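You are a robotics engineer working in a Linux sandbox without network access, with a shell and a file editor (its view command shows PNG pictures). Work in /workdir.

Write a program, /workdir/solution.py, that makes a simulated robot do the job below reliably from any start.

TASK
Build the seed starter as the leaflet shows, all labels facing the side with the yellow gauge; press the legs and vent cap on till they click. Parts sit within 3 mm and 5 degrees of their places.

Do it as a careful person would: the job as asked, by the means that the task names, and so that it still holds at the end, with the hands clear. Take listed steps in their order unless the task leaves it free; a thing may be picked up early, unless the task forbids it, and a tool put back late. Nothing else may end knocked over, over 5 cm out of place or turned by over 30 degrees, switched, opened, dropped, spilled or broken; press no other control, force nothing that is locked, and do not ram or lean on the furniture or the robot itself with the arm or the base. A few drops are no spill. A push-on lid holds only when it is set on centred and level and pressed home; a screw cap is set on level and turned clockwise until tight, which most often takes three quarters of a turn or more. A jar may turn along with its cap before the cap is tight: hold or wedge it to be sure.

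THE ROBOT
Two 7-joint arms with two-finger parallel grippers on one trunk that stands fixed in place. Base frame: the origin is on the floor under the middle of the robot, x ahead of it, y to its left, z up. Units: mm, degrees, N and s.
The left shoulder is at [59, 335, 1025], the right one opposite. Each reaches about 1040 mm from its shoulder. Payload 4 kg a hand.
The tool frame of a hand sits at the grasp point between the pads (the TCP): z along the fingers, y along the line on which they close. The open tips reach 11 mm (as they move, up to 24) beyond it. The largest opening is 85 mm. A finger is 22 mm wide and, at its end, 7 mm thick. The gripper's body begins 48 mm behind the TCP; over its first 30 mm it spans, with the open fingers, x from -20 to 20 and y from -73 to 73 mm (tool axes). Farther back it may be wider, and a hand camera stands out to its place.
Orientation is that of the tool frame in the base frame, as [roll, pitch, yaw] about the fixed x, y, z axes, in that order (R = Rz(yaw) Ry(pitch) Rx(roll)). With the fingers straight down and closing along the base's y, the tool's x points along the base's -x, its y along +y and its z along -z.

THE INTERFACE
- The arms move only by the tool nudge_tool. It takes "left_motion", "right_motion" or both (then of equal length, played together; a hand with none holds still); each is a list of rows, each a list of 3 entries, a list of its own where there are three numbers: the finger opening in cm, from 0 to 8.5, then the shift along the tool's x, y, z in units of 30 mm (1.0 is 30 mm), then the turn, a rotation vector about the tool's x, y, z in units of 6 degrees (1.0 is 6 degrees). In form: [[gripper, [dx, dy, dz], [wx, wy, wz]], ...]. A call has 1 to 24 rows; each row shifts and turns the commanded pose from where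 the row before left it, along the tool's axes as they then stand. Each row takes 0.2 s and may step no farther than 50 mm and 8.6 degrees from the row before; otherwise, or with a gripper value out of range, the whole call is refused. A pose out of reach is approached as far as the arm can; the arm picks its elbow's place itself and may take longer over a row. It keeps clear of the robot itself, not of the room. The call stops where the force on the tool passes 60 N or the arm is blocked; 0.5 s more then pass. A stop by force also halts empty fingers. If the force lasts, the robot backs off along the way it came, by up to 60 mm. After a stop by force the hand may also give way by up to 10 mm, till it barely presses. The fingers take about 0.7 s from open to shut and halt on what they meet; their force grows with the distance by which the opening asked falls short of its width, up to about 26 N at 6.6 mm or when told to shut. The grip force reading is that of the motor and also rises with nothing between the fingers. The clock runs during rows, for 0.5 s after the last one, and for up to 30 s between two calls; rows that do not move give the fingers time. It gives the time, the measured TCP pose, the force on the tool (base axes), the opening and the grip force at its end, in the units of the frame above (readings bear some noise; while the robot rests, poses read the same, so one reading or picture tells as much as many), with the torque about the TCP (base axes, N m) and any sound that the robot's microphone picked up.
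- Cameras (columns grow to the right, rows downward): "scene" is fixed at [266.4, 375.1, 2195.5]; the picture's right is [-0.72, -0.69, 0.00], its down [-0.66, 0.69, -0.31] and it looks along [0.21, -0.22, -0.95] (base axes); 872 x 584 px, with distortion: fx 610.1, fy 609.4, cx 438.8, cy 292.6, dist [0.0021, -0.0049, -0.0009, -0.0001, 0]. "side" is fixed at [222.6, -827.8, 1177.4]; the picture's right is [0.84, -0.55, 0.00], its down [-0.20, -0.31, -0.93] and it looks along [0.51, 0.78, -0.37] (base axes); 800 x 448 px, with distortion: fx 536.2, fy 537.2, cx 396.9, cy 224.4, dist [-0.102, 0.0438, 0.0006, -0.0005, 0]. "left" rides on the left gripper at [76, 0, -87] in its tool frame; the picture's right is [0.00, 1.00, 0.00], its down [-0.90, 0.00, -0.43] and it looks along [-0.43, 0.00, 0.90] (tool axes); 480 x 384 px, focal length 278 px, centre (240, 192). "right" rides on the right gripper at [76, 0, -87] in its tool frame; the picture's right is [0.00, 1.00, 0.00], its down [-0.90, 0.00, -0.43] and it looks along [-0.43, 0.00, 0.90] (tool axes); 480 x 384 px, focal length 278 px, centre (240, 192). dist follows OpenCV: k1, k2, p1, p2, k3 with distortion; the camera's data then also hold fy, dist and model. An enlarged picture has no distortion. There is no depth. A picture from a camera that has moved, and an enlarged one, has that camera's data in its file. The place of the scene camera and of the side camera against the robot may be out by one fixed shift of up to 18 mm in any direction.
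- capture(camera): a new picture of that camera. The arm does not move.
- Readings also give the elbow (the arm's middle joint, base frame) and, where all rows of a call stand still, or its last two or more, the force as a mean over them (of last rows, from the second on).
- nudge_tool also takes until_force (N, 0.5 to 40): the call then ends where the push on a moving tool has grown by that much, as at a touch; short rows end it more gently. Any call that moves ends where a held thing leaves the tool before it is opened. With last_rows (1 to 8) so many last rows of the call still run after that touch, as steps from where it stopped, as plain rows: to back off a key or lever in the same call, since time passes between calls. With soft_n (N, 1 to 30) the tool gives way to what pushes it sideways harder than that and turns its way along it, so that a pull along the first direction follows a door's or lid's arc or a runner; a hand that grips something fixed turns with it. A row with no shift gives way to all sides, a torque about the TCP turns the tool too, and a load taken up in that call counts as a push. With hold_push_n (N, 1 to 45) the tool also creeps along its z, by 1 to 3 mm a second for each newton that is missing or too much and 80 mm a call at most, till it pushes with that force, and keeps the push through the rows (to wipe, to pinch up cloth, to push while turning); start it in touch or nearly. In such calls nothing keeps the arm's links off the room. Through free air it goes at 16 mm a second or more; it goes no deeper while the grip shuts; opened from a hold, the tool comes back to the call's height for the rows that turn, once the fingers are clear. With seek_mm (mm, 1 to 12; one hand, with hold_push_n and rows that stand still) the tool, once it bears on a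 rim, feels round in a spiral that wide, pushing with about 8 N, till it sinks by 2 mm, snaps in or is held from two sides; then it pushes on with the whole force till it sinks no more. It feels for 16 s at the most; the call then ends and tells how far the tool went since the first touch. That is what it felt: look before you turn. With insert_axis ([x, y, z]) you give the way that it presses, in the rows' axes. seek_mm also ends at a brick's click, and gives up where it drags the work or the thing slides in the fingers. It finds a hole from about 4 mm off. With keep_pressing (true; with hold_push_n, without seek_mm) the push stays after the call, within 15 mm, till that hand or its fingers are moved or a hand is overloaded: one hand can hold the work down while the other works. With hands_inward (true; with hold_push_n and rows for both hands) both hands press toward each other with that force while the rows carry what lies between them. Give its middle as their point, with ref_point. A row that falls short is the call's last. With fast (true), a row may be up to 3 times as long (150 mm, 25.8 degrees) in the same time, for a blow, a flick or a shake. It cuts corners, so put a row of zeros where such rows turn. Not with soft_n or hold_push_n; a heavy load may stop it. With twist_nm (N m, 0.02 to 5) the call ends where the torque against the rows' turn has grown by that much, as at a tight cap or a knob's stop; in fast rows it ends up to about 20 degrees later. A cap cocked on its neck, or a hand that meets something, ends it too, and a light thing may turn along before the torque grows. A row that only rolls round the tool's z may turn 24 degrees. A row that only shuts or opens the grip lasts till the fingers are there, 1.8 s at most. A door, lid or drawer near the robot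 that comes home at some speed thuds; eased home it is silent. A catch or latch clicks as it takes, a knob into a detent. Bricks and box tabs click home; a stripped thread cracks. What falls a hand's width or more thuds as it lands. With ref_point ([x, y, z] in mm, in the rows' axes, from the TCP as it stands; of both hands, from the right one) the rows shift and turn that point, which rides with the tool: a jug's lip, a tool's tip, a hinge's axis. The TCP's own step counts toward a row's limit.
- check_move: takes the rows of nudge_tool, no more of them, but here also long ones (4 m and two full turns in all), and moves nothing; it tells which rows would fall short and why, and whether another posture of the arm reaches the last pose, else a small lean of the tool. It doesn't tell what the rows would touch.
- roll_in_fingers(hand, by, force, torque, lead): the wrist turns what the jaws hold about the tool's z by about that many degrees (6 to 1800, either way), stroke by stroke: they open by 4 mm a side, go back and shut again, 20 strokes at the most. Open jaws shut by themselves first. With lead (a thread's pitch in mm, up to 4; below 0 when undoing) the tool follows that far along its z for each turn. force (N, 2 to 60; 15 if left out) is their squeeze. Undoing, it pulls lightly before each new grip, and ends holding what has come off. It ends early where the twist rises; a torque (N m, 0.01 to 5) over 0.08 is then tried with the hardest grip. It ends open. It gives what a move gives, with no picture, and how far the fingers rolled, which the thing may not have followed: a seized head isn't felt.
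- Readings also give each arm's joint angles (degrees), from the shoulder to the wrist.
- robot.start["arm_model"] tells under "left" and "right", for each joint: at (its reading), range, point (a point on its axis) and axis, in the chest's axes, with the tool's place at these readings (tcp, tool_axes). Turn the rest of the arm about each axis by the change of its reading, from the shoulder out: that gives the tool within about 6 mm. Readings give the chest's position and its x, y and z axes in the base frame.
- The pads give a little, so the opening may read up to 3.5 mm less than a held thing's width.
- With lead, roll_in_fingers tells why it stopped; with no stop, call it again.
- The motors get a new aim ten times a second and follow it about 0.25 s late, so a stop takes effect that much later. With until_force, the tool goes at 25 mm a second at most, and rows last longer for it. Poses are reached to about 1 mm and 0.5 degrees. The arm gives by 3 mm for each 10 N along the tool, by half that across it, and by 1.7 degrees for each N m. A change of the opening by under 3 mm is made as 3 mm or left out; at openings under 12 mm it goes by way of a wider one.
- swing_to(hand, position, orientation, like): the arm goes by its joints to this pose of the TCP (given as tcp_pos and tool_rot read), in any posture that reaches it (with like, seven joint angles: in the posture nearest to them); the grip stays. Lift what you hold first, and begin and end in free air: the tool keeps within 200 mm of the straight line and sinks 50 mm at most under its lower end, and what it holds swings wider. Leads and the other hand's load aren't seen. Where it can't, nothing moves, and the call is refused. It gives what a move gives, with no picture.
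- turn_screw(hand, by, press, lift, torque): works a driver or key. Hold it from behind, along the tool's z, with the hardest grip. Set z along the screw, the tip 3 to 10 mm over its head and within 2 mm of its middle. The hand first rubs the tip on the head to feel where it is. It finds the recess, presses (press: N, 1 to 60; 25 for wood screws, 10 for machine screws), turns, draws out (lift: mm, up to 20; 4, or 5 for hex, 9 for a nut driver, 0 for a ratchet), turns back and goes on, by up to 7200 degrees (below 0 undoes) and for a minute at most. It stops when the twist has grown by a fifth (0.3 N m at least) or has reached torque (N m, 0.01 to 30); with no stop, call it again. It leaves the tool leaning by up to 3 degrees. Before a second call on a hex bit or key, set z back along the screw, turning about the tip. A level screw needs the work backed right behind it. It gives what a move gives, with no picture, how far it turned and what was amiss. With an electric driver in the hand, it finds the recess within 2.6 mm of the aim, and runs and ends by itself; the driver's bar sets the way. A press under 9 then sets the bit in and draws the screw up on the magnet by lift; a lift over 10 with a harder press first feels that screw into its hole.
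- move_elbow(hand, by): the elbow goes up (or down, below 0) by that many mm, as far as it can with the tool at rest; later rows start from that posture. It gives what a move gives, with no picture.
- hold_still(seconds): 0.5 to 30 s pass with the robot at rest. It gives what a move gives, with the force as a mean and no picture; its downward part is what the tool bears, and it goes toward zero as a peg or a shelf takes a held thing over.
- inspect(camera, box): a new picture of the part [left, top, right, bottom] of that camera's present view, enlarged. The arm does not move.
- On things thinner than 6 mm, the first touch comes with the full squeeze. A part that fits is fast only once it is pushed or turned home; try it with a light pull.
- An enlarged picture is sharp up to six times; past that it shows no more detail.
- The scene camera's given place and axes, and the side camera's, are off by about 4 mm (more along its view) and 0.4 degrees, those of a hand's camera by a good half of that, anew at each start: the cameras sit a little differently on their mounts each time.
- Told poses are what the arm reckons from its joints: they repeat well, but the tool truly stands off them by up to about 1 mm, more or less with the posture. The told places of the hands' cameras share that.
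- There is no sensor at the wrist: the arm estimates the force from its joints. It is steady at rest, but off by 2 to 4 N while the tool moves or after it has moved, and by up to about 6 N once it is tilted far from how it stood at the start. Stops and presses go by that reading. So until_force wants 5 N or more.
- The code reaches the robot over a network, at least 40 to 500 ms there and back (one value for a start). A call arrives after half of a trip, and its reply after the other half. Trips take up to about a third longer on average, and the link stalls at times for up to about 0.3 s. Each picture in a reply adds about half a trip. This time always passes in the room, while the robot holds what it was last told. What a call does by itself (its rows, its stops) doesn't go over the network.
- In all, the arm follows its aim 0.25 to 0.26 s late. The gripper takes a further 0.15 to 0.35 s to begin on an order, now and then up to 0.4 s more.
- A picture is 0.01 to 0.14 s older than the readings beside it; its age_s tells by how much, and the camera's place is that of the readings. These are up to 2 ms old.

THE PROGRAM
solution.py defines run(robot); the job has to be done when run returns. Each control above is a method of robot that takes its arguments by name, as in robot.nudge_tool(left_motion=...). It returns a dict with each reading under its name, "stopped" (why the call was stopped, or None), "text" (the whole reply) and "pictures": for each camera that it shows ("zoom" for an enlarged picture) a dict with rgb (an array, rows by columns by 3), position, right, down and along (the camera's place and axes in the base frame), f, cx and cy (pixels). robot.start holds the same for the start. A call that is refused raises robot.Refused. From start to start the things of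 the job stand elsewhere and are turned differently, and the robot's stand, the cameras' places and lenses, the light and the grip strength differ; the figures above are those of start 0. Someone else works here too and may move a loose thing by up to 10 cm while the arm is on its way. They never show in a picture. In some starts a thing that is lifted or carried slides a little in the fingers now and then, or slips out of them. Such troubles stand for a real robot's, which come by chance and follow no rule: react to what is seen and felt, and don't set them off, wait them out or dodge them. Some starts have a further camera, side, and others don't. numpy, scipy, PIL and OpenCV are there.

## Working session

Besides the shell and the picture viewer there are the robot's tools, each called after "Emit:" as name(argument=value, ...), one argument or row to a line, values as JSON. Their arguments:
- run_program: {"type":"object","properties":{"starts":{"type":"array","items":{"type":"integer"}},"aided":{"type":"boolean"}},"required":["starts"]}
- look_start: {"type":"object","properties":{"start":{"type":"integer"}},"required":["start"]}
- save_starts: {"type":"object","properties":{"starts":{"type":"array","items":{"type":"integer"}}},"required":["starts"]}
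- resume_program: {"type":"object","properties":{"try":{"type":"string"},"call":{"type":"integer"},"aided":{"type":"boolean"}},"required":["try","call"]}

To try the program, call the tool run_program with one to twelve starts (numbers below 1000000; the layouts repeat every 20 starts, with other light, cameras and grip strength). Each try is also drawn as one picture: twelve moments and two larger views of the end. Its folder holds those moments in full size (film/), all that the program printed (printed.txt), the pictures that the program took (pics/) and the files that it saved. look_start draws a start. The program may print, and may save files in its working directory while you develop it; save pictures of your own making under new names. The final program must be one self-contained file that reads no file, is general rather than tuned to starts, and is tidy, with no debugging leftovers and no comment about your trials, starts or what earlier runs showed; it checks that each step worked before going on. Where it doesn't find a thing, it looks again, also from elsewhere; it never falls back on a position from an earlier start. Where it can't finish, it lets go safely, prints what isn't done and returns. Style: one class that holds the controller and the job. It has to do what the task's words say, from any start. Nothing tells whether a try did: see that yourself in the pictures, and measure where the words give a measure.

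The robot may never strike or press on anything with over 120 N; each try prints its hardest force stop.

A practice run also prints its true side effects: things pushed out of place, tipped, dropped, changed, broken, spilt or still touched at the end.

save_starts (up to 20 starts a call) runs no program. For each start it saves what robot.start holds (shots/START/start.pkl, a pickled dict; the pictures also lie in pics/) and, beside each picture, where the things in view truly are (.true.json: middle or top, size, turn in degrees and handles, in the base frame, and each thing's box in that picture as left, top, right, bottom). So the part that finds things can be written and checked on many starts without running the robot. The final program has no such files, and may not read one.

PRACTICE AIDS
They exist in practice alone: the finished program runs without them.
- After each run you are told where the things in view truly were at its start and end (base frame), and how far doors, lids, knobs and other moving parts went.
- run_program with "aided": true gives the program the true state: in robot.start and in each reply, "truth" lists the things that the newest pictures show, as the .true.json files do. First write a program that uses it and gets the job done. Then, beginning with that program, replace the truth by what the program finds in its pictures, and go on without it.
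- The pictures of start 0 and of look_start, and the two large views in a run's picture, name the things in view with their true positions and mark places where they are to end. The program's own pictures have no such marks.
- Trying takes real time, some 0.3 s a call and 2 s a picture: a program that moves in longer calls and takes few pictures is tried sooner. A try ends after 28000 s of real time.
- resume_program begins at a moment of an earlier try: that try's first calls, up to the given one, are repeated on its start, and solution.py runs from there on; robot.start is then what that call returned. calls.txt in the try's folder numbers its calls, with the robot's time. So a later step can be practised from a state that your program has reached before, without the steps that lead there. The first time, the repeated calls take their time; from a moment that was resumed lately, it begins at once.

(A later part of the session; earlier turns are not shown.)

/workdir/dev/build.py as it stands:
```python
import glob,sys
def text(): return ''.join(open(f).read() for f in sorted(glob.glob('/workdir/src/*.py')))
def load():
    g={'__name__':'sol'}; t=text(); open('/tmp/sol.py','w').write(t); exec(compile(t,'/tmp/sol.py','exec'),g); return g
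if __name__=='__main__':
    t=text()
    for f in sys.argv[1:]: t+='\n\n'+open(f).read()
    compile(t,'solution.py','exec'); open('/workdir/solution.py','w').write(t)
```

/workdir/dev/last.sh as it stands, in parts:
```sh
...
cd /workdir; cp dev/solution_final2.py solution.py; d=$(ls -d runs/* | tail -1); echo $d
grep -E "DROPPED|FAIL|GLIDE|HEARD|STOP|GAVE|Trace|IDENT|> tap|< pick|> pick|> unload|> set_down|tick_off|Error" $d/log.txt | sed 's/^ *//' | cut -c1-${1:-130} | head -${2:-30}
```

Emit:
run_program(
  starts=[13,8,11,3,6,16,19,2],
  aided=true,
)

```text
start 13: the program ran to its end; ended at 1266 s after 641 calls; force stops 0; side effects: none; picture: runs/043_start13/film.png
truly, at the start (base frame, mm): pot deck middle [872.0, -328.0, 760.0], turned -41.0 degrees; sown pot middle [633.0, 467.0, 770.0], turned 4.0 degrees; sown pot middle [547.0, 368.0, 770.0], turned -91.0 degrees; sown pot middle [646.0, 281.0, 770.0], turned 19.0 degrees; sown pot middle [772.0, 292.0, 770.0], turned -167.0 degrees; sown pot middle [561.0, 558.0, 770.0], turned 42.0 degrees; sown pot middle [563.0, 149.0, 770.0], turned -63.0 degrees; red pot label middle [644.0, -274.0, 786.0], turned -89.0 degrees; yellow pot label middle [642.0, -160.0, 786.0], turned -89.0 degrees; blue pot label middle [643.0, -236.0, 786.0], turned -89.0 degrees; red pot label middle [642.0, -198.0, 786.0], turned -89.0 degrees; yellow pot label middle [645.0, -312.0, 786.0], turned -89.0 degrees; blue pot label middle [646.0, -350.0, 786.0], turned -89.0 degrees; humidity dome middle [837.0, 462.0, 794.0], turned 91.0 degrees; deck leg middle [544.0, -90.0, 748.0], turned 118.0 degrees; deck leg middle [544.0, 59.0, 748.0], turned -159.0 degrees
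truly, at the end (base frame, mm): pot deck middle [715.0, 70.0, 791.0], turned 90.0 degrees; sown pot middle [678.0, 71.0, 774.0], turned -90.0 degrees; sown pot middle [678.0, 130.0, 774.0], turned -90.0 degrees; sown pot middle [750.0, 131.0, 774.0], turned 90.0 degrees; sown pot middle [750.0, 11.0, 774.0], turned 90.0 degrees; sown pot middle [678.0, 11.0, 774.0], turned -90.0 degrees; sown pot middle [750.0, 71.0, 774.0], turned -90.0 degrees; red pot label middle [678.0, 131.0, 812.0], turned -90.0 degrees; yellow pot label middle [751.0, 71.0, 812.0], turned -90.0 degrees; blue pot label middle [751.0, 10.0, 812.0], turned -90.0 degrees; red pot label middle [750.0, 131.0, 812.0], turned 90.0 degrees; yellow pot label middle [678.0, 71.0, 812.0], turned -90.0 degrees; blue pot label middle [678.0, 10.0, 812.0], turned -90.0 degrees; humidity dome middle [716.0, 70.0, 845.0], turned 90.0 degrees; deck leg middle [765.0, -31.0, 769.0], turned 1.0 degrees; deck leg middle [665.0, -32.0, 769.0], turned 72.0 degrees

start 8: the program ran to its end; ended at 1916 s after 800 calls; force stops 0; side effects: none; picture: runs/043_start8/film.png
truly, at the start (base frame, mm): pot deck middle [721.0, -329.0, 759.0], turned 104.0 degrees; sown pot middle [430.0, 541.0, 770.0], turned -156.0 degrees; sown pot middle [644.0, 277.0, 770.0], turned -155.0 degrees; sown pot middle [471.0, 280.0, 770.0], turned 167.0 degrees; sown pot middle [733.0, 294.0, 770.0], turned -32.0 degrees; sown pot middle [452.0, 409.0, 770.0], turned -12.0 degrees; sown pot middle [737.0, 162.0, 770.0], turned 72.0 degrees; red pot label middle [496.0, -261.0, 786.0], turned -90.0 degrees; yellow pot label middle [496.0, -147.0, 786.0], turned -90.0 degrees; blue pot label middle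 [496.0, -223.0, 786.0], turned -90.0 degrees; red pot label middle [496.0, -185.0, 786.0], turned -90.0 degrees; yellow pot label middle [496.0, -299.0, 786.0], turned -90.0 degrees; blue pot label middle [496.0, -337.0, 786.0], turned -90.0 degrees; humidity dome middle [614.0, 497.0, 794.0], turned -106.0 degrees; deck leg middle [408.0, 123.0, 748.0], turned 164.0 degrees; deck leg middle [538.0, -278.0, 748.0], turned 56.0 degrees
truly, at the end (base frame, mm): pot deck middle [567.0, 69.0, 791.0], turned -90.0 degrees; sown pot middle [531.0, 9.0, 774.0], turned 90.0 degrees; sown pot middle [603.0, 68.0, 774.0], turned 90.0 degrees; sown pot middle [602.0, 8.0, 774.0], turned 90.0 degrees; sown pot middle [531.0, 129.0, 774.0], turned -91.0 degrees; sown pot middle [531.0, 69.0, 774.0], turned -90.0 degrees; sown pot middle [603.0, 128.0, 774.0], turned 90.0 degrees; red pot label middle [531.0, 130.0, 812.0], turned -91.0 degrees; yellow pot label middle [603.0, 70.0, 812.0], turned -90.0 degrees; blue pot label middle [602.0, 8.0, 812.0], turned -90.0 degrees; red pot label middle [602.0, 128.0, 812.0], turned 90.0 degrees; yellow pot label middle [532.0, 71.0, 812.0], turned -90.0 degrees; blue pot label middle [531.0, 8.0, 812.0], turned 90.0 degrees; humidity dome middle [568.0, 69.0, 845.0], turned -90.0 degrees; deck leg middle [616.0, -33.0, 769.0], turned -121.0 degrees; deck leg middle [517.0, 171.0, 769.0], turned -14.0 degrees

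start 11: the program ran to its end; ended at 1701 s after 745 calls; force stops 0; side effects: none; picture: runs/043_start11/film.png
truly, at the start (base frame, mm): pot deck middle [748.0, -326.0, 760.0], turned 44.0 degrees; sown pot middle [480.0, 583.0, 770.0], turned -84.0 degrees; sown pot middle [543.0, 378.0, 770.0], turned 174.0 degrees; sown pot middle [492.0, 488.0, 770.0], turned -131.0 degrees; sown pot middle [628.0, 552.0, 770.0], turned -99.0 degrees; sown pot middle [475.0, 267.0, 770.0], turned 83.0 degrees; sown pot middle [546.0, 283.0, 770.0], turned -85.0 degrees; red pot label middle [546.0, -261.0, 786.0], turned -90.0 degrees; yellow pot label middle [546.0, -147.0, 786.0], turned -90.0 degrees; blue pot label middle [546.0, -223.0, 786.0], turned -90.0 degrees; red pot label middle [546.0, -185.0, 786.0], turned -90.0 degrees; yellow pot label middle [546.0, -299.0, 786.0], turned -90.0 degrees; blue pot label middle [546.0, -337.0, 786.0], turned -90.0 degrees; humidity dome middle [712.0, 367.0, 794.0], turned -80.0 degrees; deck leg middle [451.0, -339.0, 748.0], turned 110.0 degrees; deck leg middle [494.0, -338.0, 748.0], turned -92.0 degrees
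truly, at the end (base frame, mm): pot deck middle [616.0, 70.0, 791.0], turned 90.0 degrees; sown pot middle [580.0, 10.0, 774.0], turned 90.0 degrees; sown pot middle [652.0, 10.0, 774.0], turned 90.0 degrees; sown pot middle [580.0, 130.0, 774.0], turned 90.0 degrees; sown pot middle [581.0, 70.0, 774.0], turned 90.0 degrees; sown pot middle [653.0, 70.0, 774.0], turned 90.0 degrees; sown pot middle [653.0, 130.0, 774.0], turned -90.0 degrees; red pot label middle [580.0, 129.0, 812.0], turned -91.0 degrees; yellow pot label middle [653.0, 72.0, 812.0], turned -90.0 degrees; blue pot label middle [652.0, 11.0, 812.0], turned -91.0 degrees; red pot label middle [653.0, 129.0, 812.0], turned 90.0 degrees; yellow pot label middle [581.0, 69.0, 812.0], turned -90.0 degrees; blue pot label middle [581.0, 10.0, 812.0], turned -90.0 degrees; humidity dome middle [616.0, 69.0, 845.0], turned -90.0 degrees; deck leg middle [666.0, 171.0, 769.0], turned 32.0 degrees; deck leg middle [566.0, -32.0, 769.0], turned 61.0 degrees

start 3: the program ran to its end; ended at 1816 s after 845 calls; force stops 0; side effects: none; picture: runs/043_start3/film.png
truly, at the start (base frame, mm): pot deck middle [759.0, -267.0, 760.0], turned 79.0 degrees; sown pot middle [576.0, 563.0, 770.0], turned -131.0 degrees; sown pot middle [520.0, 278.0, 770.0], turned 39.0 degrees; sown pot middle [861.0, 199.0, 770.0], turned 106.0 degrees; sown pot middle [673.0, 280.0, 770.0], turned -126.0 degrees; sown pot middle [682.0, 384.0, 770.0], turned -70.0 degrees; sown pot middle [512.0, 365.0, 770.0], turned 67.0 degrees; red pot label middle [596.0, -261.0, 786.0], turned -90.0 degrees; yellow pot label middle [596.0, -147.0, 786.0], turned -90.0 degrees; blue pot label middle [596.0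, -223.0, 786.0], turned -90.0 degrees; red pot label middle [596.0, -185.0, 786.0], turned -90.0 degrees; yellow pot label middle [596.0, -299.0, 786.0], turned -90.0 degrees; blue pot label middle [596.0, -337.0, 786.0], turned -90.0 degrees; humidity dome middle [871.0, 411.0, 794.0], turned -106.0 degrees; deck leg middle [681.0, -428.0, 748.0], turned -177.0 degrees; deck leg middle [504.0, 28.0, 748.0], turned -108.0 degrees
truly, at the end (base frame, mm): pot deck middle [665.0, 69.0, 791.0], turned 91.0 degrees; sown pot middle [628.0, 70.0, 774.0], turned 91.0 degrees; sown pot middle [700.0, 69.0, 774.0], turned -89.0 degrees; sown pot middle [629.0, 9.0, 774.0], turned 91.0 degrees; sown pot middle [699.0, 129.0, 774.0], turned 90.0 degrees; sown pot middle [701.0, 9.0, 774.0], turned -89.0 degrees; sown pot middle [627.0, 130.0, 774.0], turned -89.0 degrees; red pot label middle [627.0, 130.0, 812.0], turned -89.0 degrees; yellow pot label middle [699.0, 70.0, 812.0], turned -89.0 degrees; blue pot label middle [701.0, 9.0, 812.0], turned -89.0 degrees; red pot label middle [700.0, 130.0, 812.0], turned -90.0 degrees; yellow pot label middle [628.0, 69.0, 812.0], turned -89.0 degrees; blue pot label middle [628.0, 10.0, 812.0], turned -89.0 degrees; humidity dome middle [666.0, 69.0, 845.0], turned 91.0 degrees; deck leg middle [714.0, 172.0, 769.0], turned 0.0 degrees; deck leg middle [615.0, -33.0, 769.0], turned 29.0 degrees

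start 6: the program ran to its end; ended at 1285 s after 687 calls; force stops 0; side effects: none; picture: runs/043_start6/film.png
truly, at the start (base frame, mm): pot deck middle [692.0, -242.0, 760.0], turned -90.0 degrees; sown pot middle [482.0, 594.0, 770.0], turned 158.0 degrees; sown pot middle [449.0, 463.0, 770.0], turned 79.0 degrees; sown pot middle [437.0, 282.0, 770.0], turned -25.0 degrees; sown pot middle [523.0, 316.0, 770.0], turned -46.0 degrees; sown pot middle [558.0, 470.0, 770.0], turned 107.0 degrees; sown pot middle [451.0, 184.0, 770.0], turned 145.0 degrees; red pot label middle [546.0, -217.0, 786.0], turned -90.0 degrees; yellow pot label middle [546.0, -103.0, 786.0], turned -90.0 degrees; blue pot label middle [546.0, -179.0, 786.0], turned -90.0 degrees; red pot label middle [546.0, -141.0, 786.0], turned -90.0 degrees; yellow pot label middle [546.0, -255.0, 786.0], turned -90.0 degrees; blue pot label middle [547.0, -293.0, 786.0], turned -90.0 degrees; humidity dome middle [762.0, 440.0, 794.0], turned -59.0 degrees; deck leg middle [684.0, -442.0, 748.0], turned 122.0 degrees; deck leg middle [427.0, -152.0, 748.0], turned -98.0 degrees
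truly, at the end (base frame, mm): pot deck middle [615.0, 70.0, 791.0], turned -90.0 degrees; sown pot middle [579.0, 9.0, 774.0], turned 90.0 degrees; sown pot middle [579.0, 69.0, 774.0], turned -90.0 degrees; sown pot middle [651.0, 10.0, 774.0], turned -90.0 degrees; sown pot middle [651.0, 69.0, 774.0], turned -90.0 degrees; sown pot middle [578.0, 130.0, 774.0], turned 90.0 degrees; sown pot middle [651.0, 130.0, 774.0], turned 90.0 degrees; red pot label middle [651.0, 130.0, 812.0], turned -90.0 degrees; yellow pot label middle [651.0, 70.0, 812.0], turned -90.0 degrees; blue pot label middle [651.0, 10.0, 812.0], turned -90.0 degrees; red pot label middle [578.0, 130.0, 812.0], turned -90.0 degrees; yellow pot label middle [578.0, 70.0, 812.0], turned -90.0 degrees; blue pot label middle [579.0, 9.0, 812.0], turned -90.0 degrees; humidity dome middle [616.0, 69.0, 845.0], turned -90.0 degrees; deck leg middle [565.0, -33.0, 769.0], turned 29.0 degrees; deck leg middle [665.0, 171.0, 769.0], turned 1.0 degrees

start 16: the program ran to its end; ended at 1425 s after 697 calls; force stops 0; side effects: none; picture: runs/043_start16/film.png
truly, at the start (base frame, mm): pot deck middle [826.0, -340.0, 760.0], turned -81.0 degrees; sown pot middle [657.0, 402.0, 770.0], turned 17.0 degrees; sown pot middle [575.0, 345.0, 770.0], turned 169.0 degrees; sown pot middle [565.0, 257.0, 770.0], turned 136.0 degrees; sown pot middle [642.0, 507.0, 770.0], turned -13.0 degrees; sown pot middle [552.0, 442.0, 770.0], turned -30.0 degrees; sown pot middle [661.0, 280.0, 770.0], turned 106.0 degrees; red pot label middle [650.0, -231.0, 786.0], turned -96.0 degrees; yellow pot label middle [662.0, -118.0, 786.0], turned -96.0 degrees; blue pot label middle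 [654.0, -193.0, 786.0], turned -96.0 degrees; red pot label middle [658.0, -155.0, 786.0], turned -96.0 degrees; yellow pot label middle [646.0, -269.0, 786.0], turned -96.0 degrees; blue pot label middle [642.0, -306.0, 786.0], turned -96.0 degrees; humidity dome middle [803.0, 419.0, 794.0], turned -90.0 degrees; deck leg middle [554.0, -65.0, 748.0], turned 15.0 degrees; deck leg middle [546.0, -1.0, 748.0], turned 89.0 degrees
truly, at the end (base frame, mm): pot deck middle [717.0, 69.0, 791.0], turned -90.0 degrees; sown pot middle [681.0, 129.0, 774.0], turned -90.0 degrees; sown pot middle [753.0, 10.0, 774.0], turned -90.0 degrees; sown pot middle [753.0, 69.0, 774.0], turned 90.0 degrees; sown pot middle [681.0, 9.0, 774.0], turned -90.0 degrees; sown pot middle [682.0, 69.0, 774.0], turned -90.0 degrees; sown pot middle [753.0, 130.0, 774.0], turned 90.0 degrees; red pot label middle [680.0, 131.0, 812.0], turned -91.0 degrees; yellow pot label middle [752.0, 70.0, 812.0], turned -90.0 degrees; blue pot label middle [753.0, 10.0, 812.0], turned -90.0 degrees; red pot label middle [753.0, 130.0, 812.0], turned 90.0 degrees; yellow pot label middle [682.0, 70.0, 812.0], turned -90.0 degrees; blue pot label middle [680.0, 10.0, 812.0], turned -90.0 degrees; humidity dome middle [717.0, 69.0, 845.0], turned -89.0 degrees; deck leg middle [766.0, 172.0, 769.0], turned -1.0 degrees; deck leg middle [767.0, -32.0, 769.0], turned -1.0 degrees

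start 19: the program ran to its end; ended at 1612 s after 718 calls; force stops 0; side effects: none; picture: runs/043_start19/film.png
truly, at the start (base frame, mm): pot deck middle [816.0, -246.0, 760.0], turned -97.0 degrees; sown pot middle [624.0, 444.0, 770.0], turned -126.0 degrees; sown pot middle [544.0, 569.0, 770.0], turned -120.0 degrees; sown pot middle [557.0, -25.0, 770.0], turned -157.0 degrees; sown pot middle [669.0, 321.0, 770.0], turned -53.0 degrees; sown pot middle [550.0, 254.0, 770.0], turned 77.0 degrees; sown pot middle [717.0, 587.0, 770.0], turned 13.0 degrees; red pot label middle [672.0, -239.0, 786.0], turned -93.0 degrees; yellow pot label middle [677.0, -125.0, 786.0], turned -93.0 degrees; blue pot label middle [674.0, -201.0, 786.0], turned -93.0 degrees; red pot label middle [676.0, -163.0, 786.0], turned -93.0 degrees; yellow pot label middle [671.0, -277.0, 786.0], turned -93.0 degrees; blue pot label middle [669.0, -315.0, 786.0], turned -93.0 degrees; humidity dome middle [812.0, 371.0, 794.0], turned 88.0 degrees; deck leg middle [742.0, -447.0, 748.0], turned 169.0 degrees; deck leg middle [554.0, -97.0, 748.0], turned -139.0 degrees
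truly, at the end (base frame, mm): pot deck middle [716.0, 70.0, 791.0], turned -90.0 degrees; sown pot middle [680.0, 129.0, 774.0], turned 90.0 degrees; sown pot middle [680.0, 69.0, 774.0], turned 90.0 degrees; sown pot middle [751.0, 69.0, 774.0], turned 90.0 degrees; sown pot middle [752.0, 129.0, 774.0], turned -90.0 degrees; sown pot middle [752.0, 9.0, 774.0], turned 90.0 degrees; sown pot middle [679.0, 9.0, 774.0], turned -90.0 degrees; red pot label middle [680.0, 129.0, 812.0], turned -90.0 degrees; yellow pot label middle [751.0, 69.0, 812.0], turned -90.0 degrees; blue pot label middle [751.0, 9.0, 812.0], turned -89.0 degrees; red pot label middle [752.0, 129.0, 812.0], turned 90.0 degrees; yellow pot label middle [680.0, 71.0, 812.0], turned -90.0 degrees; blue pot label middle [679.0, 9.0, 812.0], turned 90.0 degrees; humidity dome middle [717.0, 68.0, 845.0], turned 90.0 degrees; deck leg middle [766.0, -33.0, 769.0], turned -30.0 degrees; deck leg middle [666.0, 171.0, 769.0], turned -180.0 degrees

start 2: the program ran to its end; ended at 1340 s after 610 calls; force stops 0; side effects: none; picture: runs/043_start2/film.png
truly, at the start (base frame, mm): pot deck middle [581.0, -190.0, 760.0], turned -88.0 degrees; sown pot middle [337.0, 255.0, 770.0], turned -81.0 degrees; sown pot middle [682.0, 314.0, 770.0], turned 70.0 degrees; sown pot middle [433.0, 470.0, 770.0], turned -47.0 degrees; sown pot middle [482.0, 615.0, 770.0], turned 106.0 degrees; sown pot middle [351.0, 483.0, 770.0], turned -80.0 degrees; sown pot middle [457.0, 345.0, 770.0], turned 72.0 degrees; red pot label middle [444.0, -186.0, 786.0], turned -94.0 degrees; yellow pot label middle [453.0, -72.0, 786.0], turned -94.0 degrees; blue pot label middle [447.0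, -148.0, 786.0], turned -94.0 degrees; red pot label middle [450.0, -110.0, 786.0], turned -94.0 degrees; yellow pot label middle [442.0, -223.0, 786.0], turned -94.0 degrees; blue pot label middle [439.0, -261.0, 786.0], turned -94.0 degrees; humidity dome middle [669.0, 500.0, 794.0], turned -153.0 degrees; deck leg middle [321.0, -183.0, 748.0], turned 65.0 degrees; deck leg middle [308.0, 81.0, 748.0], turned -107.0 degrees
truly, at the end (base frame, mm): pot deck middle [515.0, 120.0, 791.0], turned -90.0 degrees; sown pot middle [551.0, 59.0, 774.0], turned -90.0 degrees; sown pot middle [550.0, 179.0, 774.0], turned 90.0 degrees; sown pot middle [479.0, 179.0, 774.0], turned -90.0 degrees; sown pot middle [479.0, 59.0, 774.0], turned -90.0 degrees; sown pot middle [479.0, 119.0, 774.0], turned 90.0 degrees; sown pot middle [551.0, 119.0, 774.0], turned -90.0 degrees; red pot label middle [479.0, 178.0, 812.0], turned -90.0 degrees; yellow pot label middle [551.0, 120.0, 812.0], turned -90.0 degrees; blue pot label middle [552.0, 59.0, 812.0], turned -90.0 degrees; red pot label middle [550.0, 179.0, 812.0], turned 90.0 degrees; yellow pot label middle [479.0, 119.0, 812.0], turned -90.0 degrees; blue pot label middle [479.0, 58.0, 812.0], turned -89.0 degrees; humidity dome middle [516.0, 120.0, 845.0], turned -90.0 degrees; deck leg middle [466.0, 17.0, 769.0], turned 1.0 degrees; deck leg middle [565.0, 221.0, 769.0], turned 17.0 degrees
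```

```bash
cd /workdir && python dev/build.py && cp solution.py dev/solution_final3.py; for s in 13 8 11 3 6 16 19 2; do echo "== $s $(cat runs/043_start$s/printed.txt | head -2)"; grep -E "DROPPED|FAIL|GAVE|Trace|> set_down|> unload|> tap" runs/043_start$s/log.txt | sed 's/^ *//' | cut -c1-110 | awk '!/^FAIL/ || !seen[$0]++' | head -16; grep -c HEARD runs/043_start$s/log.txt; done
```

```text
== 13 
> set_down left [725.1 70.3 752.9 | yaw 180.0 tilt 90.0] @132 t=277
> set_down left [712.7 141.9 752.9 | yaw -120.0 tilt 90.0] @188 t=398
DROPPED red label 0.02 [632.3 -185.2 842.2 | yaw 1.0 tilt 0.1] @390
FAIL carrying the red label
DROPPED blue label 0.20 [678.3 -285.4 781.4 | yaw 1.5 tilt 0.1] @526
FAIL carrying the blue label
DROPPED dome 0.80 [689.3 135.0 866.0 | yaw 0.3 tilt 0.1] @580
FAIL carrying the dome
5
== 8 
> set_down left [575.8 69.4 752.5 | yaw 180.0 tilt 90.0] @89 t=249
> set_down left [563.3 47.8 752.5 | yaw 120.0 tilt 90.0] @144 t=399
> set_down right [572.5 81.9 752.5 | yaw -150.0 tilt 90.0] @193 t=528
DROPPED red label 0.04 [510.7 -166.8 842.2 | yaw -0.2 tilt 0.3] @394
FAIL carrying the red label
> set_down left [546.6 344.1 741.6 | yaw -120.0 tilt 90.0] @420 t=1030
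DROPPED blue label 0.24 [506.8 -239.8 781.7 | yaw -0.4 tilt 0.1] @555
FAIL carrying the blue label
> set_down right [625.2 -130.7 749.4 | yaw 180.0 tilt 90.0] @582 t=1391
FAIL getting the fingers round the blue label
> set_down left [546.6 344.1 741.6 | yaw -120.0 tilt 90.0] @688 t=1638
DROPPED dome 0.77 [576.7 157.4 866.2 | yaw 176.4 tilt 0.2] @741
FAIL carrying the dome
5
== 11 
> set_down right [612.6 92.1 753.6 | yaw -120.0 tilt 90.0] @134 t=330
FAIL finding the leg at its place
FAIL bringing the leg down
> set_down left [587.6 92.1 753.6 | yaw -60.0 tilt 90.0] @226 t=554
FAIL carrying the leg
DROPPED deck 0.78 [612.2 -15.0 842.4 | yaw 171.3 tilt 0.4] @287
FAIL carrying the deck
DROPPED red label 0.02 [553.2 -175.9 843.3 | yaw -0.0 tilt 0.2] @457
FAIL carrying the red label
> set_down right [655.7 -129.4 742.7 | yaw -90.0 tilt 90.0] @483 t=1122
FAIL keeping hold of the red label
FAIL lifting the red label
DROPPED blue label 0.08 [548.5 -307.6 782.9 | yaw 0.2 tilt 0.4] @643
FAIL carrying the blue label
> unload right @646 t=1470
> set_down right [544.4 -336.4 747.6 | yaw 0.2 tilt 0.0] @646 t=1470
5
== 3 
FAIL carrying the leg
FAIL finding the leg at its place
> set_down right [649.9 44.8 752.1 | yaw -90.0 tilt 90.0] @308 t=698
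FAIL lifting the deck
FAIL gripping the pot
DROPPED red label 0.02 [603.8 -175.7 841.0 | yaw -0.1 tilt 0.1] @605
FAIL carrying the red label
DROPPED blue label 0.21 [605.3 -253.4 781.3 | yaw -0.1 tilt 0.4] @741
FAIL carrying the blue label
> unload right @744 t=1592
> set_down right [594.5 -332.2 746.1 | yaw -0.4 tilt 0.0] @744 t=1592
DROPPED dome 0.70 [650.3 187.0 868.5 | yaw 175.6 tilt 0.1] @783
FAIL carrying the dome
5
== 6 
FAIL gripping the leg
FAIL carrying the leg
DROPPED deck 0.69 [669.6 -12.1 824.5 | yaw -0.1 tilt 0.4] @265
FAIL carrying the deck
DROPPED red label 0.02 [547.0 -130.5 841.6 | yaw 0.0 tilt 0.0] @445
FAIL carrying the red label
DROPPED blue label 0.18 [553.5 -232.7 781.9 | yaw 0.4 tilt 0.0] @579
FAIL carrying the blue label
> unload right @582 t=1088
> set_down right [544.3 -292.5 745.7 | yaw 0.4 tilt 0.0] @582 t=1088
FAIL carrying the dome
5
== 16 
> set_down right [687.6 41.9 752.3 | yaw -60.0 tilt 90.0] @176 t=371
FAIL finding a deck that can be taken
FAIL getting the fingers round the pot
DROPPED red label 0.03 [646.4 -140.0 841.0 | yaw -6.3 tilt 0.1] @410
FAIL carrying the red label
> set_down right [700.3 -149.8 741.4 | yaw 30.0 tilt 90.0] @435 t=902
FAIL getting the fingers round the red label
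> set_down right [714.9 -95.2 741.4 | yaw -60.0 tilt 90.0] @467 t=968
DROPPED blue label 0.25 [655.0 -209.8 781.2 | yaw -4.4 tilt 0.5] @595
FAIL carrying the blue label
> unload right @598 t=1217
> set_down right [640.4 -306.7 746.3 | yaw -6.1 tilt 0.0] @599 t=1218
DROPPED dome 0.56 [666.5 225.5 866.7 | yaw -0.2 tilt 0.0] @638
FAIL carrying the dome
5
== 19 
> set_down left [700.7 19.4 743.9 | yaw -90.0 tilt 0.0] @174 t=401
DROPPED deck 0.85 [728.4 30.7 840.3 | yaw 179.4 tilt 0.3] @219
FAIL carrying the deck
FAIL getting the fingers round the pot
DROPPED red label 0.04 [653.6 -133.7 840.6 | yaw -2.5 tilt 0.5] @410
FAIL carrying the red label
> set_down left [595.6 429.3 741.0 | yaw 90.0 tilt 90.0] @433 t=959
DROPPED blue label 0.15 [670.0 -265.2 781.3 | yaw -2.5 tilt 0.2] @590
FAIL carrying the blue label
DROPPED dome 0.75 [688.0 148.6 867.7 | yaw 179.8 tilt 0.1] @653
FAIL carrying the dome
6
== 2 
DROPPED red label 0.02 [442.1 -94.6 841.4 | yaw -4.2 tilt 0.1] @363
FAIL carrying the red label
DROPPED blue label 0.17 [450.1 -180.0 781.1 | yaw -3.4 tilt 0.1] @499
FAIL carrying the blue label
> unload right @502 t=1081
> set_down right [438.4 -251.9 746.2 | yaw -4.4 tilt 0.0] @503 t=1082
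DROPPED dome 0.85 [498.7 170.9 865.8 | yaw 174.0 tilt 0.4] @538
FAIL carrying the dome
5
```

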